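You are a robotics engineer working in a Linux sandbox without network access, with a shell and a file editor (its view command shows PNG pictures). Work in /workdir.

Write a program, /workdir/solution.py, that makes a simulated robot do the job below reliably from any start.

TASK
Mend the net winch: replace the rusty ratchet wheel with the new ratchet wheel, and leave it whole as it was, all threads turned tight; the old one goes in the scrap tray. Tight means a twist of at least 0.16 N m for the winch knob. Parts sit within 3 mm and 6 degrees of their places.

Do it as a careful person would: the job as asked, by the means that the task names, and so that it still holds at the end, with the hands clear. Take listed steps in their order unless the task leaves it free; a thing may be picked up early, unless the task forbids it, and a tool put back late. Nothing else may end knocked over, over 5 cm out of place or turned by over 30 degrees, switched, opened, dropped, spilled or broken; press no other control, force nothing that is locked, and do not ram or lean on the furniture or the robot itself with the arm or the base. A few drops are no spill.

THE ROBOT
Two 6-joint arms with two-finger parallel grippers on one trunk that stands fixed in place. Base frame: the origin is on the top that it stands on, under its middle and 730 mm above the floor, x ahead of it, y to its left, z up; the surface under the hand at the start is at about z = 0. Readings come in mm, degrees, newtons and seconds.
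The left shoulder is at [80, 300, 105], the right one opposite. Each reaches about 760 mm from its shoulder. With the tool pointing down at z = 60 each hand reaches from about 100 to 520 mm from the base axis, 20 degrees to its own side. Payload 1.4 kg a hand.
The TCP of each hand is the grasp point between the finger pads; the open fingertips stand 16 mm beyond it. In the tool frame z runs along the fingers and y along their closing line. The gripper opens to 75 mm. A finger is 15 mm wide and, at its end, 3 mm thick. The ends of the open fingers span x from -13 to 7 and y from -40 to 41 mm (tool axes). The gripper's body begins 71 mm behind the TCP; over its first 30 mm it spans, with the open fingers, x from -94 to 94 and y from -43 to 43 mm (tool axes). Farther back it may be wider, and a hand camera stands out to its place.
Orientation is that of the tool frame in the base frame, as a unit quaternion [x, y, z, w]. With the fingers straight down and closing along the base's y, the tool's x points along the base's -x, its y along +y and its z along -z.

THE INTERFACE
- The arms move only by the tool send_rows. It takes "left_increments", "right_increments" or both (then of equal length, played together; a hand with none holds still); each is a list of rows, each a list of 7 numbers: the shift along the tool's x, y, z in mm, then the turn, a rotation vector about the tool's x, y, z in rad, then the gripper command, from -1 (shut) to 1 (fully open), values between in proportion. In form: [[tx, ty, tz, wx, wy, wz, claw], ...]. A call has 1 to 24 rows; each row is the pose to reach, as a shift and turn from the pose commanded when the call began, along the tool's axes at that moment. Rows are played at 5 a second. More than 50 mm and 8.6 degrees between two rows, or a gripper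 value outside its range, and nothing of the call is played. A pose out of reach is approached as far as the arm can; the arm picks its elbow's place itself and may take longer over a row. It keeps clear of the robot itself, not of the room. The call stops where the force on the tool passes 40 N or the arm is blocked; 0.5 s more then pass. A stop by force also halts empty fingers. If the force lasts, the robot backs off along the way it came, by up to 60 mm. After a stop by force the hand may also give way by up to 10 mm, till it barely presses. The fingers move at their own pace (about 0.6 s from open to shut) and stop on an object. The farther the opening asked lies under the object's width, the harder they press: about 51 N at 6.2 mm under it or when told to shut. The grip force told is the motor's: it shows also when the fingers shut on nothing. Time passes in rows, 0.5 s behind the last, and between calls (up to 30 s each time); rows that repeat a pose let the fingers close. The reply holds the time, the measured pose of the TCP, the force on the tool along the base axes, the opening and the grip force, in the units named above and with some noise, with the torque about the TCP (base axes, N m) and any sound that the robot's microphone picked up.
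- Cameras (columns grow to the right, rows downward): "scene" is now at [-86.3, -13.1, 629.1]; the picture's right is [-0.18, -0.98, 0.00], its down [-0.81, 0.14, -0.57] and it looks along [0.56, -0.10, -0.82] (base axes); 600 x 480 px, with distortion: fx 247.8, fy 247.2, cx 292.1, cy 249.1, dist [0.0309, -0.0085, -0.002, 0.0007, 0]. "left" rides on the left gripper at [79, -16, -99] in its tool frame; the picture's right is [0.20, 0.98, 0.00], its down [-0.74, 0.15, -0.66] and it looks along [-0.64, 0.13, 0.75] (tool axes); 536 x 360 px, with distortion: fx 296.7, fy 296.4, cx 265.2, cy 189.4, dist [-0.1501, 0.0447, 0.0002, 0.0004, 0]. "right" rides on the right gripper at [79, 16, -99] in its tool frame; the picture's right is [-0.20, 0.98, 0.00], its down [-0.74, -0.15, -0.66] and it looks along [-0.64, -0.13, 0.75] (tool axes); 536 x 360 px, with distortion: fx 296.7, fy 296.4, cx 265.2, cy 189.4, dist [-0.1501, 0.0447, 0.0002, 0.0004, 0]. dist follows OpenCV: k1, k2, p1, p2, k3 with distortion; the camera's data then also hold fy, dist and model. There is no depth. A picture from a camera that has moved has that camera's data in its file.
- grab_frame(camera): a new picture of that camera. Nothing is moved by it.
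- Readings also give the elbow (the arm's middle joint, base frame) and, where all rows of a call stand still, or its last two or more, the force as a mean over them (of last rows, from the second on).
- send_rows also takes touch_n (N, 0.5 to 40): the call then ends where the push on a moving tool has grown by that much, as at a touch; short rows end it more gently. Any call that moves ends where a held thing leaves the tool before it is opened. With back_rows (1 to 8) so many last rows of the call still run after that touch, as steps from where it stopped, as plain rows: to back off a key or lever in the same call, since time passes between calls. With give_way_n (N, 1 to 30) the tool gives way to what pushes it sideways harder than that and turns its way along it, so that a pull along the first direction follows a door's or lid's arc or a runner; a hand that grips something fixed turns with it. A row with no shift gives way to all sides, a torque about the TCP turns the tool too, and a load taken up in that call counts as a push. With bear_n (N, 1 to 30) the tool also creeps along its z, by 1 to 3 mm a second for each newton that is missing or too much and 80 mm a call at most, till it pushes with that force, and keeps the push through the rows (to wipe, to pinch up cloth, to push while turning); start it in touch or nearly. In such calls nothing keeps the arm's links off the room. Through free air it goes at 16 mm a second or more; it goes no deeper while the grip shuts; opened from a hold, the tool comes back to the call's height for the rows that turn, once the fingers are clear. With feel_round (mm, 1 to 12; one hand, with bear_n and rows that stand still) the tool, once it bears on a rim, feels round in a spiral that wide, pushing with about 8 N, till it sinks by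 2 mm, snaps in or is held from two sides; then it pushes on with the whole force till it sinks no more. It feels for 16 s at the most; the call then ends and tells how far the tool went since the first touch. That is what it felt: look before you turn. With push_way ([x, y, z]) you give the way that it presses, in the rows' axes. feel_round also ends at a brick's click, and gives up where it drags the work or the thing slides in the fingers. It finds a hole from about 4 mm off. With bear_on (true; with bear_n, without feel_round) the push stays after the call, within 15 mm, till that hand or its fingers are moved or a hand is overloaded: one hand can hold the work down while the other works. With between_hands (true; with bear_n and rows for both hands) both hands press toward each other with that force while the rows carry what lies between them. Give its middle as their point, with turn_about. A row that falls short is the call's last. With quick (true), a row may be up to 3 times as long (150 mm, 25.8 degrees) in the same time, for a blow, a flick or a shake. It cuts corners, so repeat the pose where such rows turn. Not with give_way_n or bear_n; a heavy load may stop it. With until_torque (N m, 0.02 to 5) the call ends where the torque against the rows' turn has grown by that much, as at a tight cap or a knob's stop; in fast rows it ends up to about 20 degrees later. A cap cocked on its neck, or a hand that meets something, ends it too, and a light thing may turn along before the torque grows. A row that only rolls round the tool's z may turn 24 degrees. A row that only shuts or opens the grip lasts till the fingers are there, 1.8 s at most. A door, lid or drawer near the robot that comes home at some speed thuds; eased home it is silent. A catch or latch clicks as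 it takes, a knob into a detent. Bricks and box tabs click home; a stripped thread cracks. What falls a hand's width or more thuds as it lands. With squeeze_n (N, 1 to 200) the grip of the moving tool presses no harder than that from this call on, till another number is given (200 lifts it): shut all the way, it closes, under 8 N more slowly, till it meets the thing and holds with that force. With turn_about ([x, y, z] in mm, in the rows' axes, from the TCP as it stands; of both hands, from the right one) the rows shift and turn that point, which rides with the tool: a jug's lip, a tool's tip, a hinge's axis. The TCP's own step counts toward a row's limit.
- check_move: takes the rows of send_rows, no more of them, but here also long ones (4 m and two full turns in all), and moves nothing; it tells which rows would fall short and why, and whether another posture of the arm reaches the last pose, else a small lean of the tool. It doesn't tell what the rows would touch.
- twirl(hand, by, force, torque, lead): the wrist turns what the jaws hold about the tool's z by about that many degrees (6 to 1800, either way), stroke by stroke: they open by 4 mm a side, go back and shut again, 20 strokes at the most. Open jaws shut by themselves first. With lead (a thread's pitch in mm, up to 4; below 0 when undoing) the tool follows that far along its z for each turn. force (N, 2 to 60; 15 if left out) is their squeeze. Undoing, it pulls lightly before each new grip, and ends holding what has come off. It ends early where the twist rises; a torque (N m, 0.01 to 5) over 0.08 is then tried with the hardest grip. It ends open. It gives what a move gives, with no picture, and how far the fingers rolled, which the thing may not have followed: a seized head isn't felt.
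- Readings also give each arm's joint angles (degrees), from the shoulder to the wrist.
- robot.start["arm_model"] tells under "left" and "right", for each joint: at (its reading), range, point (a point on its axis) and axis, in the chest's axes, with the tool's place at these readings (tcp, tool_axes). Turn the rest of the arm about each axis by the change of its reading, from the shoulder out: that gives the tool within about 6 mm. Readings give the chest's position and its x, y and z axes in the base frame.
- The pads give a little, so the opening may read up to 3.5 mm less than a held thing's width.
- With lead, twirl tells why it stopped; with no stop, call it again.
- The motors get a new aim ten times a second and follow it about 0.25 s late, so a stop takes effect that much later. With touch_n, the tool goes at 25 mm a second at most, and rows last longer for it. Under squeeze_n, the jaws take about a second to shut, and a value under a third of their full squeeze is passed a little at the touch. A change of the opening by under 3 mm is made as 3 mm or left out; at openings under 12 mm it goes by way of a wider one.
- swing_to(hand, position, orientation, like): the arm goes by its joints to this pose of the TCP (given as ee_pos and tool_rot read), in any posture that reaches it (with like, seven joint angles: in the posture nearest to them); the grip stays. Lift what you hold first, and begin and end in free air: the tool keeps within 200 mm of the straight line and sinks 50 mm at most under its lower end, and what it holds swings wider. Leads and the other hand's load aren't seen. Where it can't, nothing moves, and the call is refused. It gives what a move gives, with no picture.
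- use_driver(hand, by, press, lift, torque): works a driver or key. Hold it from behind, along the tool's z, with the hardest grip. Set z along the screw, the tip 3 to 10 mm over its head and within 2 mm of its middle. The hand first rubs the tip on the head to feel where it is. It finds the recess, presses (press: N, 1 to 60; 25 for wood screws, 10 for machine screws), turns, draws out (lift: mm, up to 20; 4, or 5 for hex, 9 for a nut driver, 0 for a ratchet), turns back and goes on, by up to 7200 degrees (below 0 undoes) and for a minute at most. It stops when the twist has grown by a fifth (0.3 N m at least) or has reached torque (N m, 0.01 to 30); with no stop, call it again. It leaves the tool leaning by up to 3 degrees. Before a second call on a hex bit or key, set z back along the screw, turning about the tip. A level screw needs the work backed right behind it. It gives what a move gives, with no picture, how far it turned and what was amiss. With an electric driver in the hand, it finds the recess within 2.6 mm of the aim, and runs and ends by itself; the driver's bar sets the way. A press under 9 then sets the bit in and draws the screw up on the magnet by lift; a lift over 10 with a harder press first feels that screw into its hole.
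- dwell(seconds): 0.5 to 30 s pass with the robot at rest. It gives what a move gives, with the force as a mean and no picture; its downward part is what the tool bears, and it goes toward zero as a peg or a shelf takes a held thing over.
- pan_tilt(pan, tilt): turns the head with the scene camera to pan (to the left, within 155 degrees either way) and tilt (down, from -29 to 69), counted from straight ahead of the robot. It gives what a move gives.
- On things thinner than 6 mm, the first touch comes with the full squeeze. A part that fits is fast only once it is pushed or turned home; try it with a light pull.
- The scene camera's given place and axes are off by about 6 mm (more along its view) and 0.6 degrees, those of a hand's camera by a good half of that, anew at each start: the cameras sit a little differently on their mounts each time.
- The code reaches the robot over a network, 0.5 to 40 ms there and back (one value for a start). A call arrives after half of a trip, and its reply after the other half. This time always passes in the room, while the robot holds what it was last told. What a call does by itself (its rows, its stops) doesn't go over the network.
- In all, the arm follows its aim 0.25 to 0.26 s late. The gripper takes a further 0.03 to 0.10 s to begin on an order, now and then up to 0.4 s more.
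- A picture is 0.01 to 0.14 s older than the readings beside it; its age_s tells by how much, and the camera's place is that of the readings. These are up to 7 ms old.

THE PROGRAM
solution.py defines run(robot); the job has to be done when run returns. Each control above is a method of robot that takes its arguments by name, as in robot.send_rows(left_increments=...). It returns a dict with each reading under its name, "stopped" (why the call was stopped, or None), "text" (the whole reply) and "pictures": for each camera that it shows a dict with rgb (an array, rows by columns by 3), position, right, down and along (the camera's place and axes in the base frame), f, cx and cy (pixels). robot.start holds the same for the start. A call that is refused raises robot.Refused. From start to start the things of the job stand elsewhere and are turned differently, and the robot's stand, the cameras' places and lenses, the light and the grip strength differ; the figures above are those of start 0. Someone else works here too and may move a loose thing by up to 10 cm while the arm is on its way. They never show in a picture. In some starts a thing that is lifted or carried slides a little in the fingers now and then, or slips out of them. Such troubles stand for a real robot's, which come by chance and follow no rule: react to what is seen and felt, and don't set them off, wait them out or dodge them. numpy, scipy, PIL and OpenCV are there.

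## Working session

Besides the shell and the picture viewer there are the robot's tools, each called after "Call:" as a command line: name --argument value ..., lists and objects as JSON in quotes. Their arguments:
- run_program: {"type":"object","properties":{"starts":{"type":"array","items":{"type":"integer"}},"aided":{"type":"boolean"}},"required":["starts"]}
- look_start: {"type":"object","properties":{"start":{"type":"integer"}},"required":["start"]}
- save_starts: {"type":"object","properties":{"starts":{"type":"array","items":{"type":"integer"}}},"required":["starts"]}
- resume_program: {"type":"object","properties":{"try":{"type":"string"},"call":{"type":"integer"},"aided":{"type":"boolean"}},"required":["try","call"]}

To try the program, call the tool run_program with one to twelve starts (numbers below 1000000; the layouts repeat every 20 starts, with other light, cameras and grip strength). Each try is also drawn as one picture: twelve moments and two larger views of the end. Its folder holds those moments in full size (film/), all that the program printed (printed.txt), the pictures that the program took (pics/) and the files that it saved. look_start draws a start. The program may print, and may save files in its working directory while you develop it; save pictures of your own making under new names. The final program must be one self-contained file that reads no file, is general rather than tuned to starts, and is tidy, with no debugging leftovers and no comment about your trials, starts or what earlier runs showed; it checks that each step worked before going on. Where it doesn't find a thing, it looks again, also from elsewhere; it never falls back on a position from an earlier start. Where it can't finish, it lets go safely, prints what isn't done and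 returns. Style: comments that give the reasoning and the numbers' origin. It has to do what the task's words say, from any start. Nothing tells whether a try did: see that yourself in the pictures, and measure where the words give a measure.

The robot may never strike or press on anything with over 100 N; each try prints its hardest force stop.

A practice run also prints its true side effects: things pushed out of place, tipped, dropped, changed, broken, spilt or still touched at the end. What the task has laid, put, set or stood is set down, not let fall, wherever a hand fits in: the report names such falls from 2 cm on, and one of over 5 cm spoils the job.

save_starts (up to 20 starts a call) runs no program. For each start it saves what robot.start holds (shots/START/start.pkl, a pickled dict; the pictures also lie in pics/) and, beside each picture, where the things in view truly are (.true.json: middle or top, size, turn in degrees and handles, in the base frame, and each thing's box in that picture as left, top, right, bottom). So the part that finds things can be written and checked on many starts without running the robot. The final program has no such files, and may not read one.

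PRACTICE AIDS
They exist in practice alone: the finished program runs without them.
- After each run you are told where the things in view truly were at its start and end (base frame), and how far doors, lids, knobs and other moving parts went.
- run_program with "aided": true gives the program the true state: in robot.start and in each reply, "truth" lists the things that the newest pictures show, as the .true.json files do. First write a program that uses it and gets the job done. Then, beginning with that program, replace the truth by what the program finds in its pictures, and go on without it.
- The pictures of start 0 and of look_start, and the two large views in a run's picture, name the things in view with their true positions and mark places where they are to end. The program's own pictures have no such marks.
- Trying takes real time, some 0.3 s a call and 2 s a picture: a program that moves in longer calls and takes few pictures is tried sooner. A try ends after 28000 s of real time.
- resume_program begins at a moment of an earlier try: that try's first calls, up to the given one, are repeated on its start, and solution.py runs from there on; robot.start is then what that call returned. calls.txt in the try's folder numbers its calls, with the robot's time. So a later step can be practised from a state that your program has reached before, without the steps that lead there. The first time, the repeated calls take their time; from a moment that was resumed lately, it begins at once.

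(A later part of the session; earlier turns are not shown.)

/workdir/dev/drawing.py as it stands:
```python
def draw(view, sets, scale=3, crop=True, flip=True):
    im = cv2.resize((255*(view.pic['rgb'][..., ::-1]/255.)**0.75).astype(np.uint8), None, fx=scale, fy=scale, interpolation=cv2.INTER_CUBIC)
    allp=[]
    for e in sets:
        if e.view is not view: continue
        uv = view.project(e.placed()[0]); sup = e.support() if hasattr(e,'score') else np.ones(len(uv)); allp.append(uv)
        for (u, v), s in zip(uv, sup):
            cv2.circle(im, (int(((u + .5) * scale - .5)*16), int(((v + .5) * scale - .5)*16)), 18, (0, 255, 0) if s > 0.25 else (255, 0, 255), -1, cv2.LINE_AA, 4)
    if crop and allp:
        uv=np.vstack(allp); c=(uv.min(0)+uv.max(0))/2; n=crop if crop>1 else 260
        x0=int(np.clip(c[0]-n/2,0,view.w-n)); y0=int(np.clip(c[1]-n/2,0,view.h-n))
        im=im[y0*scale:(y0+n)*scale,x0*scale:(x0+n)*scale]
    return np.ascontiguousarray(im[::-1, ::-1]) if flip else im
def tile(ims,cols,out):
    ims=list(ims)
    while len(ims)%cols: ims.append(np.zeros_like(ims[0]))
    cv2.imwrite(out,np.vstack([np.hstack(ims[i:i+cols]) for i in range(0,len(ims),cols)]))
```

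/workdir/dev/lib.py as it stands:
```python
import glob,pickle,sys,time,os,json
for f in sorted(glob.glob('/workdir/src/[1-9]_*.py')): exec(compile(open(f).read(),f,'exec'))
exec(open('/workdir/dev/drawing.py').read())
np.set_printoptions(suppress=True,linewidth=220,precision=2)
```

```bash
cd /workdir && ls runs/024_start61 runs/024_start61/film && ls runs/024_start61/pics | tail -30 && cat dev/full.py && cat dev/go.py && cat dev/build.sh && cat dev/edit.py
```

```text
runs/024_start61:
calls.txt
ck_001_achieve.pkl
ck_013_take_off.pkl
ck_046_set_down.pkl
ck_052_achieve.pkl
ck_065_take_off.pkl
ck_067_set_down.pkl
ck_073_achieve.pkl
ck_081_take_off.pkl
ck_083_set_down.pkl
dbg_0006_look0.jpg
dbg_0009_look0.jpg
dbg_0011_look0.jpg
dbg_0022_look0.jpg
dbg_0031_look0.jpg
dbg_0040_look0.jpg
dbg_0046_look0.jpg
dbg_0052_look0.jpg
dbg_0057_look0.jpg
dbg_0060_look0.jpg
dbg_0062_look0.jpg
dbg_0067_look0.jpg
dbg_0073_look0.jpg
dbg_0076_look0.jpg
dbg_0078_look0.jpg
dbg_0083_look0.jpg
dbg_0091_look0.jpg
dbg_0097_look0.jpg
dbg_0103_look0.jpg
dbg_0108_look0.jpg
dbg_0111_look0.jpg
dbg_0114_look0.jpg
dbg_0119_look0.jpg
dbg_0122_look0.jpg
film
film.png
log.pkl
pics
printed.txt
solution.py
trace.txt

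runs/024_start61/film:
00_0s.png
01_14s.png
02_28s.png
03_48s.png
04_68s.png
05_82s.png
06_103s.png
07_115s.png
08_138s.png
09_163s.png
10_171s.png
11_197s.png
086_left.json
086_left.png
093_left.json
093_left.png
096_left.json
096_left.png
099_left.json
099_left.png
104_left.json
104_left.png
113_left.json
113_left.png
117_scene.json
117_scene.png
120_left.json
120_left.png
123_scene.json
123_scene.png
126_left.json
126_left.png
132_right.json
132_right.png
135_right.json
135_right.png
138_right.json
138_right.png
144_left.json
144_left.png
147_left.json
147_left.png

# ---------------- logging wrappers ----------------
TRUE = {'winch': 'winch plate', 'scrap tray': 'scrap tray', 'rusty wheel': 'rusty ratchet wheel', 'new wheel': 'new ratchet wheel',
        'drum': 'strap drum', 'crank': 'winch crank', 'knob': 'winch knob'}
MID = {'winch': (20, 0, 71), 'scrap tray': (0, 0, 14), 'rusty wheel': (0, 0, 10.4), 'new wheel': (0, 0, 10.4), 'drum': (0, 0, 36.6),
       'crank': (35, 0, 21.2), 'knob': (0, 0, 7)}
DEPTH = [0]
def say(*a): print('[%3d %3.0fs]' % (SPY.n, SPY.clock), ' ' * DEPTH[0], *a, flush=True)
def v(x, n=1): return '(' + ' '.join('%.*f' % (n, k) for k in np.ravel(x)) + ')'
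def state(part):
    p, R = part.pose.world(); t = tr(TRUE[part.name])
    s = '%s %s/%.1f/%.1f' % (part.name[:5], v(p), part.yaw(), lean_of(R))
    if t: s += ' T-est %s/%.0f/%s' % (v(np.array(t['centre']) - p - R @ MID[part.name]), wrap(t['yaw'] - part.yaw(), part.period or 360), t['tilt'])
    return s
def nice(a):
    if isinstance(a, Part): return a.name
    if isinstance(a, Hand): return a.side
    if isinstance(a, Grip): return 'Grip(%s %s off %.0f tilt %.0f)' % (a.hand.side, a.part.name, a.offset, a.tilt)
    if isinstance(a, np.ndarray): return v(a) if a.size < 4 else '.'
    if isinstance(a, float): return '%.1f' % a
    if isinstance(a, (tuple, list)): return '[%s]' % ','.join(map(nice, a[:3]))
    return str(a)
def traced(cls, name, ck=False):
    inner = getattr(cls, name)
    def outer(self, *a, **k):
        if ck:
            SPY.args = a; checkpoint((self, a), '%03d_%s' % (SPY.n, name))
        say(name, *map(nice, a), *['%s=%s' % (x, nice(y)) for x, y in k.items()])
        DEPTH[0] += 1
        try: return inner(self, *a, **k)
        except Trouble as e:
            say('!!', name, type(e).__name__, e); raise
        finally: DEPTH[0] -= 1
    setattr(cls, name, outer)
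for name in dir(Job):
    if not name.startswith('_') and callable(getattr(Job, name)) and name not in ('off_centre', 'turning', 'fingers_yaw', 'regrip', 'check_knob', 'work', 'knob_height', 'hold', 'travel_to_any', 'in_line'):
        traced(Job, name, ck=name in ('achieve', 'put_on', 'take_off', 'set_down', 'slide_home', 'screw_on', 'tighten', 'inspect'))
_fit = fit
def fit(*a, **k):
    global LAST
    out = _fit(*a, **k); LAST = out[0]
    return out
_look = Bench.look
def look(self, *hands, **k):
    before = [(h.tip(), h.tool.R) for h in hands]; t0 = time.process_time()
    seen = _look(self, *hands, **k)
    bodies = list(dict.fromkeys(e.body for e in LAST))
    say('LOOK', *['%s d%s r%s' % (h.side[0], v(h.tip() - p), v(np.degrees(logrot(h.tool.R @ R.T)))) for h, (p, R) in zip(hands, before)],
        ' '.join('%s%s:%.2f' % ('' if b in seen else '~', b.name[:5], support(LAST, b)) for b in bodies), 'cpu %.1f' % (time.process_time() - t0))
    for b in bodies:
        if b in (self.plate, k.get('seek')) or b.place == 'hand' and b is not self.crank or b is self.knob or b in (self.crank, self.new) and self.new.place == 'winch' and any(f.name in ('look_at_turns', 'screw_on') for f in traceback.extract_stack()): say('       ', state(b))
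    for i, view in enumerate(dict.fromkeys(e.view for e in LAST)): snap('look%d' % i, view, LAST)
    return seen
Bench.look = look
_spot = Bench.spot
def spot(self, view, part, *a, **k):
    ok = _spot(self, view, part, *a, **k); say('SPOT', ok, state(part))
    return ok
Bench.spot = spot
_send = Hand.send
def send(self, aims, *a, **k):
    ok = _send(self, aims, *a, **k)
    who = [f.name for f in traceback.extract_stack()[-4:-1] if f.name not in ('follow', 'outer')][-1]
    say('.', who, self.side[0], 'tip', v(self.tip()), 'aim-q', v(self.aim - self.q), 'F', v(SPY.last[self.side + '_force'], 0), 'T', v(self.torque, 2), 'o %.1f' % self.opening,
        state(self.load) if self.load else '')
    return ok
Hand.send = send
STEPS = lambda b: [(b.knob, 'aside'), (b.drum, 'aside'), (b.old, 'tray'), (b.new, 'winch'), (b.drum, 'winch'), (b.knob, 'winch')]
def resume(path):
    job, args = restore(path)
    H = globals()['Hand']; globals()['Hand'] = lambda *a: None
    fresh = Bench(None); globals()['Hand'] = H
    for a, b in zip(job.bench.parts, fresh.parts):
        a.__dict__.update({k: v for k, v in b.__dict__.items() if k not in ('pose', 'place')})
    for h in job.bench.hands: h.body = Body(hand_shape(h.opening, h.mirror), h.tool)
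    return job, args
def steps(job, first, last=6):
    for part, goal in STEPS(job.bench)[first:last]:
        checkpoint((job, (part, goal)), '%03d_step' % SPY.n)
        job.carry(part, goal)
    checkpoint((job, ()), '%03d_end' % SPY.n)
def main(robot):
    run_job(robot)
#!/bin/bash
cd /workdir; (cat src/[1-9]_*.py; echo; echo "run_job = run"; cat dev/hooks.py dev/full.py "$@") > solution.py; python3 -m py_compile solution.py
def edit(f, *pairs):
    s = open(f).read()
    for old, new in pairs:
        if isinstance(old, tuple):
            assert s.count(old[0]) == 1, (f, old, s.count(old[0]))
            a = s.index(old[0]); b = s.index(old[1], a + 1); s = s[:a] + new + s[b:]
        else:
            assert s.count(old) == 1, (f, old, s.count(old)); s = s.replace(old, new)
    open(f, 'w').write(s)
```

```bash
cd /workdir && cat dev/slips.py; python dev/slips.py 17; cat dev/m.py; ls dev
```

```text
import sys, glob, pickle, os, numpy as np
N = 0
for d in sorted(glob.glob('/workdir/runs/0*_start*')):
    if not os.path.exists(d + '/log.pkl') or int(os.path.basename(d)[:3]) < int(sys.argv[1]): continue
    log = pickle.load(open(d + '/log.pkl', 'rb')); N += len(log) > 80
    for i, (n, name, kw, r) in enumerate(log):
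        if r.get('stopped') and 'left the tool' in r['stopped']:
            side = 'left' if 'left_increments' in kw else 'right'
            before = [e[3] for e in log[:i] if e[3].get('truth') and side + '_ee_pos' in e[3]][-1]
            T0 = {t['name']: t for t in before['truth'] if 'centre' in t}; T1 = {t['name']: t for t in r.get('truth', []) if 'centre' in t}
            k = min((k for k in T0 if k.split()[-1] in ('wheel', 'drum', 'knob')), key=lambda k: np.linalg.norm(np.array(T0[k]['centre']) - before[side + '_ee_pos']))
            print(os.path.basename(d), n, k, 'from', T0[k]['centre'], 'hand', r[side + '_ee_pos'], 'lands', k in T1 and (T1[k]['centre'], T1[k]['tilt']))
print(N, 'tries')
018_start15 67 strap drum from [322.0, -133.0, 77.0] hand [330.6, -149.7, 182.8] lands ([322.0, -132.0, 77.0], 0)
021_start20 64 strap drum from [290.0, -46.0, 77.0] hand [300.7, -57.1, 173.4] lands ([290.0, -46.0, 77.0], 0)
021_start31 292 strap drum from [327.0, 9.0, 77.0] hand [324.0, -23.3, 142.2] lands ([327.0, 10.0, 77.0], 0)
022_start44 134 strap drum from [412.0, 211.0, 47.0] hand [434.7, 205.3, 95.5] lands ([410.0, 212.0, 47.0], 0)
022_start46 60 strap drum from [353.0, 4.0, 77.0] hand [373.6, -2.8, 178.1] lands ([352.0, 4.0, 77.0], 0)
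024_start61 85 rusty ratchet wheel from [284.0, -116.0, 152.0] hand [250.3, 107.3, 98.3] lands ([269.0, 27.0, 36.0], 24)
024_start72 66 strap drum from [226.0, -8.0, 77.0] hand [233.9, -12.9, 189.3] lands ([226.0, -8.0, 77.0], 0)
024_start72 67 new ratchet wheel from [268.0, -331.0, 21.0] hand [265.4, -393.2, 174.9] lands ([268.0, -331.0, 21.0], 0)
024_start77 72 rusty ratchet wheel from [325.0, 76.0, 147.0] hand [291.8, 208.7, 113.1] lands ([254.0, 141.0, 31.0], 15)
024_start79 101 new ratchet wheel from [236.0, -215.0, 21.0] hand [237.4, -205.7, 68.3] lands ([241.0, -213.0, 21.0], 0)
52 tries
import sys,cv2,numpy as np
# m.py cols scale files...
cols,scale=int(sys.argv[1]),float(sys.argv[2]); ims=[]
for f in sys.argv[3:]:
    im=cv2.imread(f)
    if f.endswith(('left.png','right.png')): im=im[::-1,::-1].copy()
    im=cv2.resize(im,(int(536*scale),int(360*scale)),interpolation=cv2.INTER_AREA if im.shape[1]>536*scale else cv2.INTER_CUBIC)
    cv2.putText(im,f.split('/')[-1],(5,15),cv2.FONT_HERSHEY_SIMPLEX,0.5,(0,255,255),1); ims.append(im)
while len(ims)%cols: ims.append(np.zeros_like(ims[0]))
cv2.imwrite('/workdir/pics/m.png',np.vstack([np.hstack(ims[i:i+cols]) for i in range(0,len(ims),cols)]))
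Df.pkl
Df2.pkl
Dw.pkl
__pycache__
base.py
brief.sh
build.sh
collect.py
common.py
cut.sh
drawing.py
e1.py
e2.py
e3.py
edit.py
first.py
full.py
go.py
hooks.py
kin.py
lib.py
looks0.pkl
m.py
mc.py
mock.py
models.py
mont.py
moves.py
r.py
replay.py
s1.py
s2.py
s3.py
s4.py
s5.py
shapefit.py
slips.py
state.py
t1.py
t2.py
t3.py
t4.py
t5.py
t6.py
t7.py
t8.py
t9.py
t_rep.py
t_tray.py
truth.py
views4.pkl
vis.py
vreg.py
x1.py
x2.py
x3.py
y1.py
```

```bash
cd /workdir && cat runs/024_start61/printed.txt | head -40; sed -n '/set_down/,$p' runs/024_start61/trace.txt | tail -120 | cut -c1-230 | head -90; cat dev/hooks.py
```

```text
Trying again: the rusty wheel has slipped from the left hand
Stopped: the rusty wheel is nowhere to be seen
Not done: put the rusty wheel in the tray, fit the new wheel, put the drum and crank back, screw the knob on tight
real time 405 s, cpu 16 s, calls 124
[ 80 148s]     . nudge l tip (279.4 -119.0 46.7) aim-q (0.2 1.4 0.4 -0.7 0.5 -0.8) F (0 0 2) T (0.02 0.11 0.03) o 74.9 
[ 81 149s]     . shut l tip (279.9 -119.9 47.3) aim-q (0.3 1.3 0.6 -0.7 0.9 -0.5) F (-1 2 6) T (0.03 0.11 -0.02) o 21.7 
CHECKPOINT 081_take_off call 81
[ 81 149s]    take_off Grip(left rusty wheel off 0 tilt 27)
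[ 81 149s]     draw_off Grip(left rusty wheel off 0 tilt 27) -103.7 -89.1
[ 82 152s]      . move l tip (280.0 -119.4 154.4) aim-q (0.3 0.8 -2.2 0.5 0.1 0.3) F (-4 9 -8) T (-0.06 0.00 -0.07) o 21.7 rusty (279.8 -114.6 142.2)/-88.8/0.3 T-est (4.1 -1.4 -0.6)/1/1
[ 83 152s]      LOOK l d(-0.2 -0.2 -0.3) r(0.1 -0.0 0.1) rusty:0.51 cpu 0.1
[ 83 152s]              rusty (279.5 -114.8 141.5)/-88.5/1.2 T-est (4.4 -0.9 -0.9)/1/1
CHECKPOINT 083_set_down call 83
[ 83 152s]    set_down Grip(left rusty wheel off 0 tilt 27) tray
[ 83 152s]     put_in_tray Grip(left rusty wheel off 0 tilt 27)
[ 83 152s]      bring_over Grip(left rusty wheel off 0 tilt 27) [(234.2 120.8 15.0)] 45
[ 83 152s]       travel left (237.3 117.7 72.7) . onward=[[(237.3 117.7 27.7),.]]
   [85] STOP stopped in row 7 (left hand): the held thing left the tool; the commanded pose is now the measured one
   [85] NOTE stopped in row 7 (left hand) : the held thing left the tool; the commanded pose is now the measured one
[ 86 156s]        . travel l tip (245.9 96.2 93.1) aim-q (-0.1 0.5 -0.7 0.3 -0.3 -0.0) F (-1 1 -2) T (0.02 0.00 0.00) o 0.0 rusty (243.1 99.2 80.3)/-48.8/1.6 T-est (26.0 -72.4 -54.7)/-15/24
[ 86 156s]        !! travel Slipped the rusty wheel has slipped from the left hand
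[ 86 156s]       !! bring_over Slipped the rusty wheel has slipped from the left hand
[ 86 156s]      !! put_in_tray Slipped the rusty wheel has slipped from the left hand
[ 86 156s]     !! set_down Slipped the rusty wheel has slipped from the left hand
[ 86 156s]    !! carry Slipped the rusty wheel has slipped from the left hand
Trying again: the rusty wheel has slipped from the left hand
[ 86 156s]   free_hands
[ 86 156s]    let_go left
[ 87 157s]     . release l tip (245.9 96.3 93.1) aim-q (0.0 0.5 -0.7 0.2 -0.3 -0.0) F (-2 2 -2) T (-0.02 0.00 0.00) o 74.9 
[ 88 159s]     . move l tip (227.8 117.4 147.4) aim-q (-0.1 -0.3 -1.2 1.3 -0.5 -0.4) F (-1 0 -3) T (-0.02 -0.08 0.05) o 74.9 
[ 88 159s]   locate rusty wheel
[ 88 159s]    watcher (243.1 99.2 15.0) 90
[ 88 159s]     retire right
[ 88 159s]     watch left (243.1 99.2 15.0) 90
[ 88 159s]      travel left (182.4 165.6 150.0) .
[ 90 160s]       . travel l tip (184.6 164.0 154.2) aim-q (0.8 -0.5 1.0 1.1 0.9 1.1) F (3 0 2) T (-0.06 -0.02 -0.09) o 74.9 
[ 91 160s]    LOOK l d(0.1 -0.1 0.3) r(0.0 -0.1 -0.0) ~rusty:0.00 cpu 0.8
[ 91 160s]            rusty (243.1 99.2 15.0)/-48.8/0.0 T-est (25.9 -72.2 10.6)/-15/24
[ 91 160s]    find rusty wheel [(243.1 99.2 15.0)]
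[ 91 160s]     retire left
[ 91 160s]      travel left (277.3 401.3 160.0) .
[ 93 163s]       . travel l tip (276.3 402.7 157.5) aim-q (-0.0 0.4 -0.9 0.7 0.2 0.5) F (-3 -2 -2) T (0.00 -0.09 -0.03) o 74.9 
[ 93 163s]     retire right
[ 94 163s]     SPOT True rusty (268.5 30.1 11.0)/13.8/0.0 T-est (0.5 -3.1 14.6)/12/24
[ 94 163s]    watcher (268.5 30.1 11.0) 90
[ 94 163s]     retire right
[ 94 163s]     watch left (268.5 30.1 11.0) 90
[ 94 163s]      travel left (213.4 101.3 150.0) .
[ 96 167s]       . travel l tip (213.6 100.3 149.9) aim-q (0.4 -1.2 1.1 -1.0 -0.3 -0.4) F (2 -2 3) T (0.06 0.01 0.06) o 74.9 
[ 97 167s]    LOOK l d(-1.3 -0.8 0.4) r(-0.2 0.1 -0.1) winch:0.63 ~rusty:0.06 cpu 0.7
[ 97 167s]            winch (280.2 -115.2 0.0)/-103.6/0.0 T-est (5.5 -0.4 -0.0)/-0/0
[ 97 167s]            rusty (268.5 30.1 11.0)/13.8/0.0 T-est (0.5 -3.1 14.6)/12/24
[ 97 167s]    find rusty wheel [(243.1 99.2 15.0),(268.5 30.1 11.0)]
[ 97 167s]     retire left
[ 97 167s]      travel left (277.3 401.3 160.0) .
[ 99 171s]       . travel l tip (276.3 400.9 159.1) aim-q (-0.2 0.6 -0.9 0.6 0.2 0.4) F (-3 -2 -4) T (0.02 -0.05 -0.03) o 74.9 
[ 99 171s]     retire right
[100 171s]     SPOT False rusty (268.5 30.1 11.0)/13.8/0.0 T-est (0.5 -3.1 14.6)/12/24
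[100 171s]     watcher (268.5 30.1 11.0) 90
[100 171s]      retire right
[100 171s]      watch left (268.5 30.1 11.0) 90
[100 171s]       travel left (213.4 101.3 150.0) .
[102 174s]        . travel l tip (212.8 100.2 150.4) aim-q (0.2 -0.9 0.8 -0.8 -0.3 -0.4) F (2 -2 3) T (0.04 0.07 0.08) o 74.9 
[103 174s]     LOOK l d(-0.4 -0.2 0.4) r(0.0 -0.2 -0.0) winch:0.65 ~rusty:0.05 cpu 0.7
[103 174s]             winch (280.3 -115.2 0.0)/-103.7/0.0 T-est (5.4 -0.4 -0.0)/-0/0
[103 174s]             rusty (268.5 30.1 11.0)/13.8/0.0 T-est (0.5 -3.1 14.6)/12/24
[103 174s]     watcher (215.4 -345.9 0.0) 90
[103 174s]      retire left
[103 174s]       travel left (277.3 401.3 160.0) .
[105 178s]        . travel l tip (277.7 403.3 158.3) aim-q (0.1 0.3 -1.0 0.9 0.2 0.6) F (-3 -0 -4) T (0.03 -0.08 0.02) o 74.9 
[105 178s]      watch right (215.4 -345.9 0.0) 90
[105 178s]      retire right
[105 178s]      watch left (215.4 -345.9 0.0) 90
[105 178s]     watcher (355.4 -346.7 -0.0) 90
[105 178s]      retire left
[105 178s]      watch right (355.4 -346.7 -0.0) 90
[105 178s]       travel right (266.5 -332.7 150.0) .
[107 180s]        . travel r tip (268.8 -332.9 150.9) aim-q (0.2 -0.5 0.7 -0.1 -1.0 -0.2) F (0 -1 2) T (-0.01 0.05 -0.09) o 74.9 
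[108 180s]     LOOK r d(0.3 0.2 0.3) r(-0.0 -0.0 0.1) ~rusty:0.01 cpu 0.7
[108 180s]             rusty (355.4 -346.7 11.0)/13.8/0.0 T-est (-86.4 373.7 14.6)/12/24
[108 180s]     watcher (216.6 -125.9 0.0) 90
[108 180s]      retire left
[108 180s]      watch right (216.6 -125.9 0.0) 90
[108 180s]       travel right (156.4 -192.8 150.0) .
[110 183s]        . travel r tip (161.3 -194.0 151.2) aim-q (1.3 -0.9 1.1 1.0 -0.9 1.1) F (2 0 3) T (0.03 -0.10 -0.07) o 74.9 
[111 183s]     LOOK r d(0.3 0.4 0.8) r(0.1 -0.1 -0.1) winch:0.60 ~rusty:0.00 cpu 0.7
[111 183s]             winch (280.4 -115.1 0.0)/-103.6/0.0 T-est (5.4 -0.4 -0.0)/-0/0
[111 183s]             rusty (216.6 -125.9 11.0)/13.8/0.0 T-est (52.4 152.9 14.6)/12/24
[111 183s]     watcher (356.6 -126.7 -0.0) 90
[111 183s]      retire left
[111 183s]      watch right (356.6 -126.7 -0.0) 90
[111 183s]       travel right (278.9 -172.1 150.0) .
[113 185s]        . travel r tip (279.2 -172.9 147.1) aim-q (-0.3 -0.0 -0.8 -0.4 0.1 1.4) F (-3 -0 -4) T (-0.01 0.05 0.07) o 74.9 
[114 185s]     LOOK r d(-1.3 1.1 -0.2) r(0.0 0.2 0.2) winch:0.60 ~rusty:0.00 cpu 0.6

# ---------------- development hooks ----------------
import pickle, time, os, sys, traceback, copy
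np.set_printoptions(suppress=True, linewidth=220, precision=2)
exec(open('/workdir/dev/drawing.py').read())
import builtins
TRACE = sys.stdout if 'WD' in globals() else open('trace.txt', 'w')
def print(*a, flush=True):
    builtins.print(*a, file=TRACE, flush=True)
    if TRACE is not sys.stdout and str(a[0]).startswith(('Trying', 'Stopped', 'Not done', 'The ', 'real time', 'Traceback')): builtins.print(*a)
def pack(r, name):
    out = {k: v for k, v in r.items() if k != 'pictures' and (k != 'text' or name == 'check_move')}
    if name in ('grab_frame', 'start'):
        out['pictures'] = {c: {**p, 'rgb': cv2.imencode('.png', p['rgb'])[1]} for c, p in r.get('pictures', {}).items()}
    return out
class Spy:
    def __init__(s, robot):
        s._r, s.start, s.Refused, s.log, s.n, s.truth = robot, robot.start, robot.Refused, [], 0, robot.start.get('truth')
        s.last=robot.start; s.clock=0; s.log.append((0, 'start', {}, pack(robot.start, 'start')))
    def __getattr__(s, name):
        if name.startswith('__'): raise AttributeError(name)
        def call(**kw):
            r = getattr(s._r, name)(**kw); s.n += 1
            s.clock=r.get('clock',s.clock)
            if 'left_force' in r: s.last = r
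            if r.get('truth'): s.truth = r['truth']
            s.log.append((s.n, name, kw, pack(r, name)))
            if r.get('stopped'): print('   [%d] STOP' % s.n, r['stopped'])
            for k, v in r.items():
                if name != 'check_move' and k not in BASEKEYS and 'mean force' not in k and 'so far' not in k and 'allow a turn' not in k: print('   [%d] NOTE' % s.n, k, ':', v)
            return r
        return call
BASEKEYS = set('stopped text taken truth pictures clock'.split()) | {s + k for s in ('left_', 'right_') for k in ('ee_pos', 'tool_rot', 'force', 'wrist_torque', 'opening', 'grip_force', 'joint angles', 'elbow')} | {'chest position', 'chest axes', 'head pan, tilt'}
def tr(name):
    for t in SPY.truth or []:
        if t['name'] == name: return t
def trs(*names):
    return ' '.join('%s:%s/%s/%s' % (n.split()[-1 if n[0] in 'ws' else 0], t['centre'], t['yaw'], t['tilt']) for n in names for t in [tr(n)] if t)
def snap(tag, view, sets, **kw):
    cv2.imwrite('dbg_%04d_%s.jpg' % (SPY.n, tag), draw(view, sets, 2, crop=False, flip=view.w < 590, **kw))
def checkpoint(job, tag):
    with open('ck_%s.pkl' % tag, 'wb') as f:
        p = pickle.Pickler(f); p.persistent_id = lambda o: 'robot' if isinstance(o, Spy) else ('cls:' + o.__name__ if isinstance(o, type) and o.__name__ in globals() and globals()[o.__name__] is o and o.__module__ == Hand.__module__ else None)
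        p.dump((SPY.n, job))
    print('CHECKPOINT', tag, 'call', SPY.n)
def restore(path):
    with open(path, 'rb') as f:
        u = pickle.Unpickler(f); u.persistent_load = lambda i: SPY if i == 'robot' else globals()[i[4:]]
        SPY.n, job = u.load()
    return job
def run(robot):
    global SPY
    SPY = Spy(robot); t0 = time.time()
    try:
        main(SPY)
    except Exception:
        print(traceback.format_exc())
    finally:
        pickle.dump(SPY.log, open('log.pkl', 'wb')); print('real time %.0f s, cpu %.0f s, calls %d' % (time.time() - t0, time.process_time(), SPY.n))
```

```bash
cd /workdir && ls runs/024_start61/pics/*.png | tail -16; ls runs/024_start77/pics/*.png | tail -22; python dev/m.py 3 1.0 runs/024_start61/pics/{117_scene,104_left,113_left,120_left,126_left,144_left}.png
```

```text
runs/024_start61/pics/080_left.png
runs/024_start61/pics/086_left.png
runs/024_start61/pics/093_left.png
runs/024_start61/pics/096_left.png
runs/024_start61/pics/099_left.png
runs/024_start61/pics/104_left.png
runs/024_start61/pics/113_left.png
runs/024_start61/pics/117_scene.png
runs/024_start61/pics/120_left.png
runs/024_start61/pics/123_scene.png
runs/024_start61/pics/126_left.png
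runs/024_start61/pics/132_right.png
runs/024_start61/pics/135_right.png
runs/024_start61/pics/138_right.png
runs/024_start61/pics/144_left.png
runs/024_start61/pics/147_left.png
runs/024_start77/pics/012_left.png
runs/024_start77/pics/028_left.png
runs/024_start77/pics/037_left.png
runs/024_start77/pics/046_left.png
runs/024_start77/pics/055_left.png
runs/024_start77/pics/062_left.png
runs/024_start77/pics/065_left.png
runs/024_start77/pics/067_left.png
runs/024_start77/pics/074_left.png
runs/024_start77/pics/081_left.png
runs/024_start77/pics/084_left.png
runs/024_start77/pics/086_left.png
runs/024_start77/pics/093_left.png
runs/024_start77/pics/102_left.png
runs/024_start77/pics/106_scene.png
runs/024_start77/pics/109_left.png
runs/024_start77/pics/110_left.png
runs/024_start77/pics/111_left.png
runs/024_start77/pics/112_left.png
runs/024_start77/pics/113_left.png
runs/024_start77/pics/114_left.png
runs/024_start77/pics/115_left.png
```

View /workdir/pics/m.png

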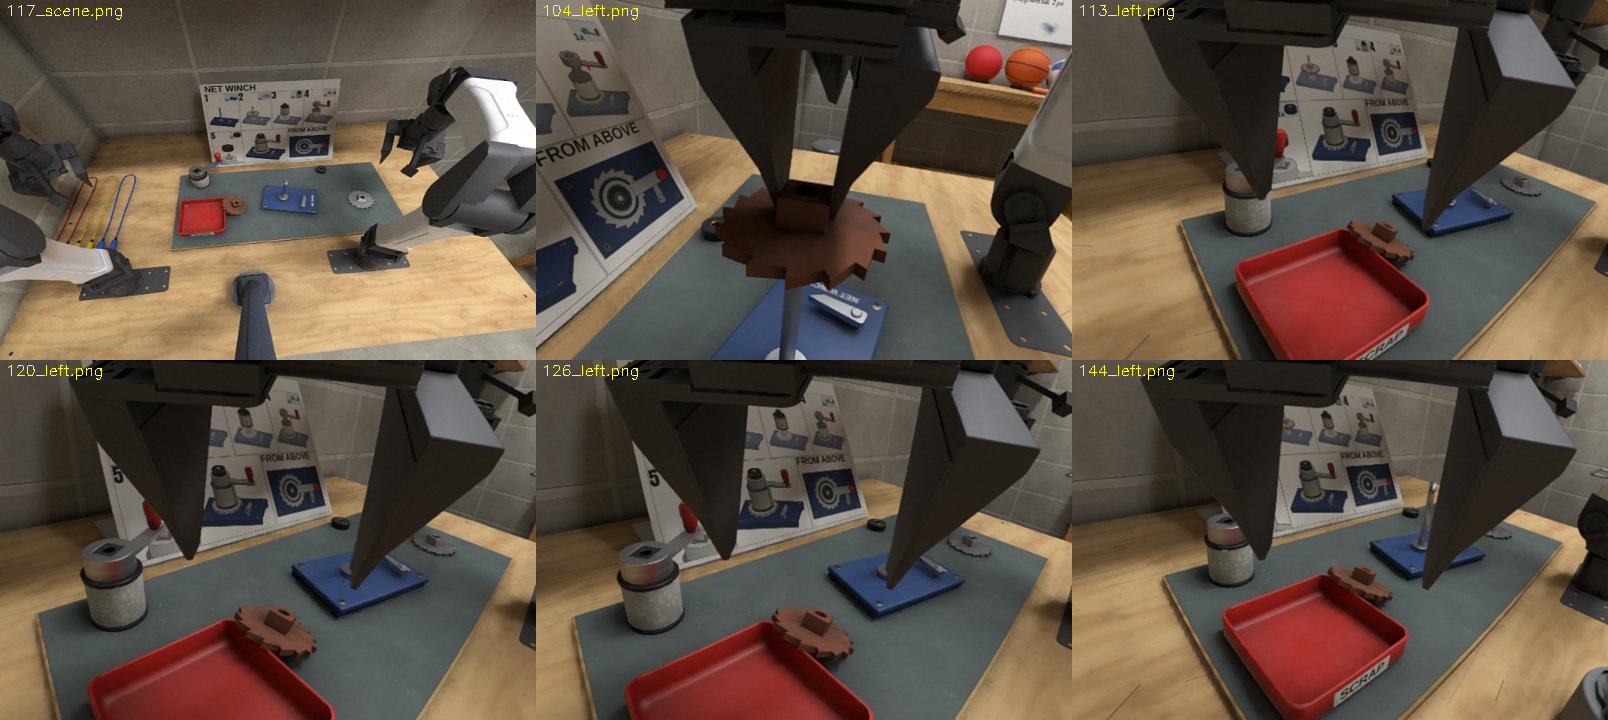

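```bash
cd /workdir && cat dev/replay.py dev/t_rep.py dev/vreg.py; cat dev/mc.py; cat dev/drawing.py
```

```text
# replay.py RUN script.py : runs the present code against the recorded replies of a run (in /tmp/replay)
import sys, os, glob, pickle, cv2
rundir, script = os.path.abspath(sys.argv[1]), os.path.abspath(sys.argv[2])
log = pickle.load(open(rundir + '/log.pkl', 'rb'))
def unpack(r):
    r = dict(r); r['pictures'] = {c: {**p, 'rgb': cv2.imdecode(p['rgb'], 1)} for c, p in r.get('pictures', {}).items()}
    return r
class Played:
    class Refused(Exception): pass
    start = unpack(log[0][3])
    def __getattr__(s, name):
        def call(**kw):
            rest = [e for e in log if e[0] > SPY.n]
            if name == 'check_move' and (not rest or rest[0][1] != name): SPY.n -= 1; return {'text': 'every row is in reach'}
            while rest and rest[0][1] == 'check_move' and name != 'check_move': SPY.n += 1; rest.pop(0)
            if not rest or rest[0][1] != name: print('REPLAY ENDS at', SPY.n, name); os._exit(0)
            return unpack(rest[0][3])
        return call
WD = os.environ.get('WD', '/tmp/replay'); os.makedirs(WD, exist_ok=True); [os.remove(f) for f in glob.glob(WD + '/*')]; os.chdir(WD)
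for f in sorted(glob.glob(os.environ.get('SRC', '/workdir/src') + '/[1-9]_*.py')): exec(compile(open(f).read(), f, 'exec'))
run_job = run
for f in ('/workdir/dev/hooks.py', '/workdir/dev/full.py', script): exec(compile(open(f).read(), f, 'exec'))
run(Played())
def main(robot):
    job, args = resume(os.environ['CK'])
    job.achieve(*args)
# replays recorded looks with the present code: supports, and errors of the parts relative to the plate's
exec(open('/workdir/dev/state.py').read())
snap = lambda *a, **k: None
say = lambda *a: None
rows = []
for d in sorted(glob.glob('/workdir/looks/*')):
    run = os.path.basename(d)
    for f in sorted(glob.glob(d + '/ck_look_*.pkl')):
        n = int(f[-7:-4]); bench, hands, seek = load(run, n)
        dist = [round(float(np.linalg.norm(bench.plate.at() + 60 * UP - h.camera.world()[0]))) for h in hands]
        seen = _look(bench, *hands, seek=seek)
        bodies = list(dict.fromkeys(e.body for e in LAST))
        rows.append((run, n, seek and seek.name, dist, {b.name: (round(float(support(LAST, b)), 2), b in seen, b.place, bool(b.place == 'loose' and bench.in_tray(b.at()))) for b in bodies}))
pickle.dump(rows, open('/tmp/vreg.pkl', 'wb'))
from collections import defaultdict
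S = defaultdict(list)
for run, n, seek, dist, r in rows:
    for k, (s, ok, place, tray) in r.items():
        S[k, 'tray' if tray and k != 'scrap tray' else place].append(s)
        if not ok and (k in (seek, 'winch') or place == 'hand'): builtins.print('unseen', run, n, k, place, s, dist)
for k, s in sorted(S.items(), key=str): builtins.print(k, len(s), np.percentile(s, [0, 5, 25, 50, 95]).round(2))
exec(open('/workdir/dev/mock.py').read().split("if __name__")[0])
rng=np.random.default_rng(int(sys.argv[1]))
for victim in sys.argv[2:]:
    print(victim, sum(dry(s,layout(s),victim=victim,rng=rng) for s in range(20)), 'of 20')
def draw(view, sets, scale=3, crop=True, flip=True):
    im = cv2.resize((255*(view.pic['rgb'][..., ::-1]/255.)**0.75).astype(np.uint8), None, fx=scale, fy=scale, interpolation=cv2.INTER_CUBIC)
    allp=[]
    for e in sets:
        if e.view is not view: continue
        uv = view.project(e.placed()[0]); sup = e.support() if hasattr(e,'score') else np.ones(len(uv)); allp.append(uv)
        for (u, v), s in zip(uv, sup):
            cv2.circle(im, (int(((u + .5) * scale - .5)*16), int(((v + .5) * scale - .5)*16)), 18, (0, 255, 0) if s > 0.25 else (255, 0, 255), -1, cv2.LINE_AA, 4)
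    if crop and allp:
        uv=np.vstack(allp); c=(uv.min(0)+uv.max(0))/2; n=crop if crop>1 else 260
        x0=int(np.clip(c[0]-n/2,0,view.w-n)); y0=int(np.clip(c[1]-n/2,0,view.h-n))
        im=im[y0*scale:(y0+n)*scale,x0*scale:(x0+n)*scale]
    return np.ascontiguousarray(im[::-1, ::-1]) if flip else im
def tile(ims,cols,out):
    ims=list(ims)
    while len(ims)%cols: ims.append(np.zeros_like(ims[0]))
    cv2.imwrite(out,np.vstack([np.hstack(ims[i:i+cols]) for i in range(0,len(ims),cols)]))
```

```bash
cd /workdir && cat dev/mock.py; grep -n "LOOK\|SPOT" -A2 runs/024_start77/trace.txt | tail -42 | cut -c1-200 | head -30; python dev/m.py 3 1.0 runs/024_start77/pics/{106_scene,102_left,109_left}.png
```

```text
# kinematic dry run: ideal arms with joint friction, no pictures
exec(open('/workdir/dev/lib.py').read())
import traceback
class Mock:
    class Refused(Exception): pass
    def __init__(s,st):
        s.start=st; s.kin={k:Kinematics(st,k) for k in ('left','right')}; s.t=0; s.n=0; s.pics=0
        s.q={k:np.array(st[k+'_joint angles'])[JOINTS] for k in s.kin}; s.aim=None; s.open={k:75. for k in s.kin}; s.worst=(99,)
    def send_rows(s,quick=False,**kw):
        s.n+=1; s.t+=0.5
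        for k in s.kin:
            rows=kw.get(k+'_increments')
            if rows is None: continue
            h=s.job.bench.hands[k=='right']; kin=s.kin[k]; p0,R0,_=kin.forward(h.aim); aim=h.aim; lp,lR=p0,R0
            assert 1<=len(rows)<=24
            room=Room(s.job.bench,h,[p for p in (s.job.bench.known()) if p in s.ignore()])
            for r in rows:
                p,R=p0+R0@r[:3],R0@rotvec(r[3:6]); m=3 if quick else 1
                assert np.linalg.norm(p-lp)<=50*m and np.degrees(np.linalg.norm(logrot(lR.T@R)))<=8.6*m,'row too long'
                lp,lR=p,R; aim=kin.inverse(p,R,aim)[0]; a=aim-h.strain(s.q[k],0*UP)+h.sag
                s.q[k]=np.clip(s.q[k],a-FRICTION,a+FRICTION); s.t+=0.2
                o=37.5*(r[6]+1); s.open[k]=max(o,s.part.width)
                c=room.clearance(s.q[k]); s.worst=min(s.worst,(round(float(c),1),s.n,k,s.part.name,''.join(f.name[:6]+'>' for f in traceback.extract_stack()[-7:-2])))
        out={'stopped':None}
        for k,kin in s.kin.items():
            p,R,_=kin.forward(s.q[k]); q=np.zeros(7); q[JOINTS]=s.q[k]
            out.update({k+'_ee_pos':p,k+'_tool_rot':Rotation.from_matrix(R).as_quat(),k+'_joint angles':q,k+'_opening':s.open[k],k+'_force':[0,0,0],k+'_wrist_torque':[0,0,0]})
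        return out
    def ignore(s):
        names={f.name for f in traceback.extract_stack()}; B=s.job.bench
        if 'travel' in names: return []
        return B.riding(s.part.pose)+(B.riding(B.plate.pose) if names&{'take_off','put_on'} or s.part.place=='winch' else [])
    def check_move(s,**kw):
        (k,rows),=kw.items(); h=s.job.bench.hands[k[0]=='r']; p0,R0,_=h.kin.forward(h.aim)
        for r in rows:
            c=p0+R0@r[:3]+R0@rotvec(r[3:6])@[86,16*h.mirror,-104]
            if np.linalg.norm(c-(h.kin.points[0]*[1,1,0]+20*ahead(h.bearing(c))+105*UP))<63: return {'text':'short'}
        return {'text':'every row is in reach'}
def layout(s):
    T={}
    for c in ('left','right','scene'): T.update({t['name']:t for t in json.load(open(f'/workdir/shots/{s}/pics/000_{c}.true.json'))['things']})
    if 'scrap tray' not in T: T['scrap tray']=dict(centre=T['winch scrap']['top'],yaw=T['winch scrap']['yaw'])
    return {k:(np.array(T[n]['centre'],float),T[m]['yaw']) for k,n,m in (('plate','winch knob','winch plate'),('tray','scrap tray','scrap tray'),('new','new ratchet wheel','new ratchet wheel'),('board','winch repair board','winch repair board'))}
def dry(s,L,verbose=False,victim=None,rng=None):
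    st=pickle.load(open(f'/workdir/shots/{s}/start.pkl','rb')); rb=Mock(st); job=rb.job=Job(rb); B=job.bench; notes=[]; moved=[]
    def survey():
        B.board.pose.p,B.board.pose.R=L['board'][0]*[1,1,0],rz(L['board'][1]+90)
        for p in (B.old,B.drum,B.crank,B.knob): B.seat(p)
        for k in ('plate','tray','new'): B.stand(getattr(B,k),*L[k])
    def look(*hands,seek=None):
        for h in hands: h.looks+=1; rb.pics+=1
        if victim and seek is getattr(B,victim) and not moved and seek.place=='loose' and (rb.goal=='winch' or victim=='tray'):
            p0=seek.at()
            for _ in range(200):
                B.stand(seek,p0+rng.uniform(60,100)*ahead(rng.uniform(0,360)),seek.yaw())
                mine=np.vstack([b.cloud() for b in B.riding(seek.pose)]); rest=np.vstack([b.cloud() for b in B.known() if b not in B.riding(seek.pose) and b.place!='hand'])
                if cdist(mine[:,:2],rest[:,:2]).min()>15 and B.inset(seek.at())>seek.radius*0.5 and not (victim!='tray' and B.in_tray(seek.at())): break
            else: B.stand(seek,p0,seek.yaw())
            moved.append(seek.at()); notes.append('MOVED %s yaw %.0f'%(seek.at()[:2].round(),seek.yaw()))
        if len(hands)==2: notes.append('eyes%.0f'%abs(wrap(heading(hands[0].tool.R[:,1])-heading(hands[1].tool.R[:,1]))))
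        return set(B.known())
    B.survey,B.look,B.look_at_turns=survey,look,look
    lower=job.lower
    def low(hand,p,yaw): hand.move(hand.carrying_to(p,yaw),pace=7,free=False); return p[2]
    job.lower=low; job.tighten=lambda g: True
    carry=job.carry
    def c(part,goal):
        rb.part=part; rb.goal=goal; t=rb.t; carry(part,goal); g=job.grip
        notes.append('| %s>%s %s t%d %s %.0fs'%(part.name[:4],goal[0],g.hand.side[0].upper(),g.tilt,part.at()[:2].round().astype(int) if goal=='aside' else '',rb.t-t))
    job.achieve=c; t0=time.time(); rb.part=B.knob
    try: job.work(list(range(6))); [job.retire(h) for h in B.hands]; res='ok'
    except Trouble as e:
        res='FAIL '+str(e)
        if verbose: traceback.print_exc()
    last=None; out=[]
    for n in notes:
        if n!=last: out.append(n)
        last=n
    if victim and res=='ok' and rb.worst[0]>-2: return True
    print(s,victim,res,'%.0fs %d calls %d pics cpu %.0f'%(rb.t,rb.n,rb.pics,time.time()-t0),rb.worst,'\n    ',' '.join(out),flush=True)
    return res=='ok'
if __name__=='__main__':
    for s in map(int,sys.argv[1:] or range(20)): dry(s,layout(s),len(sys.argv)>1)
147-[ 64 133s]             winch (342.0 70.9 0.0)/-90.8/0.0 T-est (-15.7 4.1 -0.0)/-1/0
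148-[ 64 133s]             rusty (341.9 71.0 35.0)/-91.1/0.0 T-est (-14.9 4.0 -0.4)/-1/0
--
157:[ 70 141s]      LOOK l d(0.4 0.4 0.4) r(0.1 -0.2 0.1) winch:0.63 rusty:0.53 cpu 0.1
158-[ 70 141s]              winch (341.8 70.8 0.0)/-90.9/0.0 T-est (-15.5 4.2 -0.0)/-1/0
159-[ 70 141s]              rusty (339.6 71.9 138.2)/-90.8/1.0 T-est (-14.6 5.3 -1.6)/-1/1
--
185:[ 78 149s]    LOOK l d(-0.2 -1.7 1.0) r(-0.5 -0.3 -0.2) winch:0.49 ~rusty:0.00 cpu 0.8
186-[ 78 149s]            winch (341.9 70.9 -0.0)/-91.0/0.0 T-est (-15.5 4.1 -0.0)/-1/0
187-[ 78 149s]            rusty (307.9 202.6 15.0)/-100.1/0.0 T-est (-53.9 -61.6 5.6)/2/15
--
193:[ 81 152s]     SPOT True rusty (271.1 138.4 11.0)/-51.2/0.0 T-est (-17.1 2.6 9.6)/43/15
194-[ 81 152s]    watcher (271.1 138.4 11.0) 90
195-[ 81 152s]     retire right
--
199:[ 84 154s]    LOOK l d(-1.4 0.4 -0.5) r(0.0 0.2 0.1) winch:0.47 rusty:0.29 cpu 0.3
200-[ 84 154s]            winch (342.0 70.9 -0.0)/-91.0/0.0 T-est (-15.6 4.1 -0.0)/-1/0
201-[ 84 154s]            rusty (272.6 132.5 11.0)/-10.6/0.0 T-est (-18.6 8.5 9.6)/3/15
--
224:[ 85 154s]    LOOK l d(0.4 0.0 0.3) r(-0.0 -0.1 0.1) winch:0.47 rusty:0.27 cpu 0.3
225-[ 85 154s]            winch (342.0 70.9 -0.0)/-91.0/0.0 T-est (-15.6 4.1 -0.0)/-1/0
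226-[ 85 154s]            rusty (272.8 133.8 11.0)/-7.1/0.0 T-est (-18.8 7.2 9.6)/-1/15
--
249:[ 86 154s]    LOOK l d(-0.1 0.1 -0.0) r(-0.0 -0.0 0.0) winch:0.46 rusty:0.27 cpu 0.3
250-[ 86 154s]            winch (342.0 70.8 -0.0)/-91.1/0.0 T-est (-15.6 4.2 -0.0)/-1/0
251-[ 86 154s]            rusty (272.8 134.1 11.0)/-6.6/0.0 T-est (-18.8 6.9 9.6)/-1/15
--
274:[ 87 154s]    LOOK l d(-0.1 0.1 0.1) r(0.0 -0.0 -0.0) winch:0.46 rusty:0.27 cpu 0.3
275-[ 87 154s]            winch (342.0 70.8 -0.0)/-91.1/0.0 T-est (-15.7 4.2 -0.0)/-1/0
276-[ 87 154s]            rusty (272.6 133.3 11.0)/-8.3/0.0 T-est (-18.6 7.7 9.6)/0/15
```

View /workdir/pics/m.png

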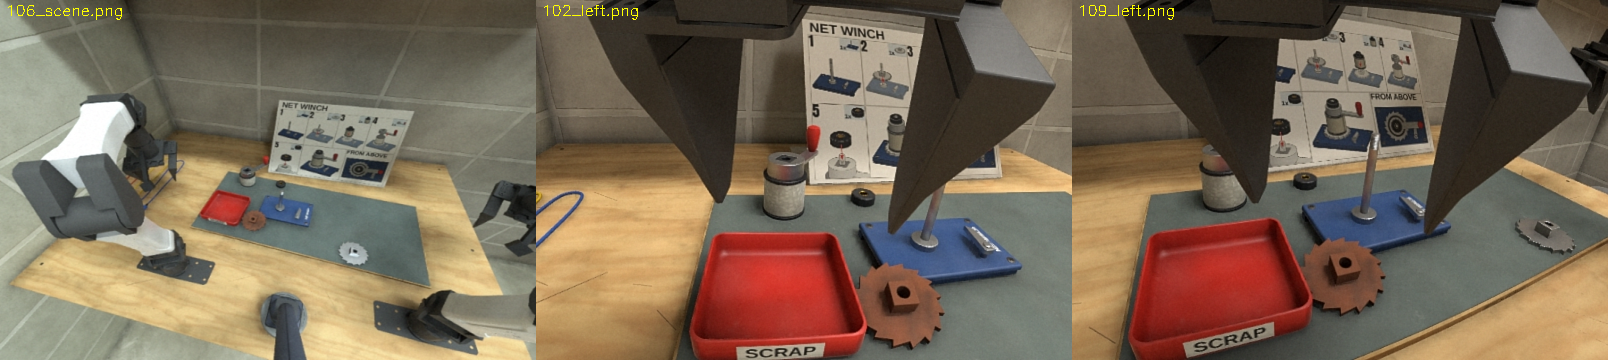

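```bash
cd /workdir && cat dev/state.py; cat dev/collect.py; ls looks; cat dev/lib.py
```

```text
# loads the present code; load(run, n) gives (bench, hands, seek) as before the look at call n+1
import sys, os, glob, pickle, cv2, builtins
for f in sorted(glob.glob(os.environ.get('SRC', '/workdir/src') + '/[1-9]_*.py')): exec(compile(open(f).read(), f, 'exec'))
WD = '/tmp'; run_job = run
for f in ('/workdir/dev/hooks.py', '/workdir/dev/full.py'): exec(compile(open(f).read(), f, 'exec'))
LOGS = {}
def unpack(r):
    r = dict(r); r['pictures'] = {c: {**p, 'rgb': cv2.imdecode(p['rgb'], 1)} for c, p in r.get('pictures', {}).items()}
    return r
class Played:
    class Refused(Exception): pass
    def __init__(s, log): s.log, s.start = log, unpack(log[0][3])
    def check_move(s, **kw): SPY.n -= 1; return {'text': 'every row is in reach'}
    def grab_frame(s, camera):
        e = next(e for e in s.log if e[0] > SPY.n and e[1] == 'grab_frame' and e[2]['camera'] == camera)
        return unpack(e[3])
def load(run, n):
    global SPY
    if run not in LOGS: LOGS.clear(); LOGS[run] = pickle.load(open(f'/workdir/runs/{run}/log.pkl', 'rb'))
    SPY = Spy(Played(LOGS[run]))
    bench, hands, seek = restore(f'/workdir/looks/{run}/ck_look_{n:03d}.pkl')
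    SPY.truth = [e[3]['truth'] for e in LOGS[run] if e[0] <= n + 1 and e[3].get('truth')][-1]
    H = globals()['Hand']; globals()['Hand'] = lambda *a: None
    fresh = Bench(None); globals()['Hand'] = H
    for a, b in zip(bench.parts, fresh.parts):
        a.__dict__.update({k: v for k, v in b.__dict__.items() if k not in ('pose', 'place')})
    for h in bench.hands: h.body = Body(hand_shape(h.opening, h.mirror), h.tool)
    return bench, hands, seek
_look2 = Bench.look
def look2(self, *hands, seek=None):
    checkpoint((self, hands, seek), 'look_%03d' % SPY.n)
    return _look2(self, *hands, seek=seek)
Bench.look = look2
snap = lambda *a, **k: None
def main(robot):
    run_job(robot)
018_start10
018_start11
018_start12
018_start13
018_start14
018_start15
018_start18
018_start19
018_start5
018_start6
018_start7
018_start8
import glob,pickle,sys,time,os,json
for f in sorted(glob.glob('/workdir/src/[1-9]_*.py')): exec(compile(open(f).read(),f,'exec'))
exec(open('/workdir/dev/drawing.py').read())
np.set_printoptions(suppress=True,linewidth=220,precision=2)
```

```bash
cd /workdir && for s in 61 77; do (WD=/workdir/looks/024_start$s python dev/replay.py runs/024_start$s dev/collect.py > /tmp/col$s.txt 2>&1; tail -3 /tmp/col$s.txt; ls looks/024_start$s | grep look_ | tr '\n' ' ') & done; wait; cp -r src /tmp/src_024; nproc
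```

```text
[ 92 162s]  retire right
Not done: put the rusty wheel in the tray, fit the new wheel, put the drum and crank back, screw the knob on tight
real time 13 s, cpu 13 s, calls 92
ck_look_005.pkl ck_look_008.pkl ck_look_010.pkl ck_look_020.pkl ck_look_025.pkl ck_look_030.pkl ck_look_036.pkl ck_look_042.pkl ck_look_045.pkl ck_look_047.pkl ck_look_052.pkl ck_look_058.pkl ck_look_061.pkl ck_look_063.pkl ck_look_069.pkl ck_look_077.pkl ck_look_083.pkl ck_look_084.pkl ck_look_085.pkl ck_look_086.pkl ck_look_087.pkl ck_look_088.pkl ck_look_089.pkl [124 197s]  retire right
Not done: put the rusty wheel in the tray, fit the new wheel, put the drum and crank back, screw the knob on tight
real time 14 s, cpu 15 s, calls 124
ck_look_005.pkl ck_look_008.pkl ck_look_010.pkl ck_look_021.pkl ck_look_030.pkl ck_look_039.pkl ck_look_045.pkl ck_look_051.pkl ck_look_056.pkl ck_look_059.pkl ck_look_061.pkl ck_look_066.pkl ck_look_072.pkl ck_look_075.pkl ck_look_077.pkl ck_look_082.pkl ck_look_090.pkl ck_look_096.pkl ck_look_102.pkl ck_look_107.pkl ck_look_110.pkl ck_look_113.pkl ck_look_118.pkl ck_look_121.pkl 2
```

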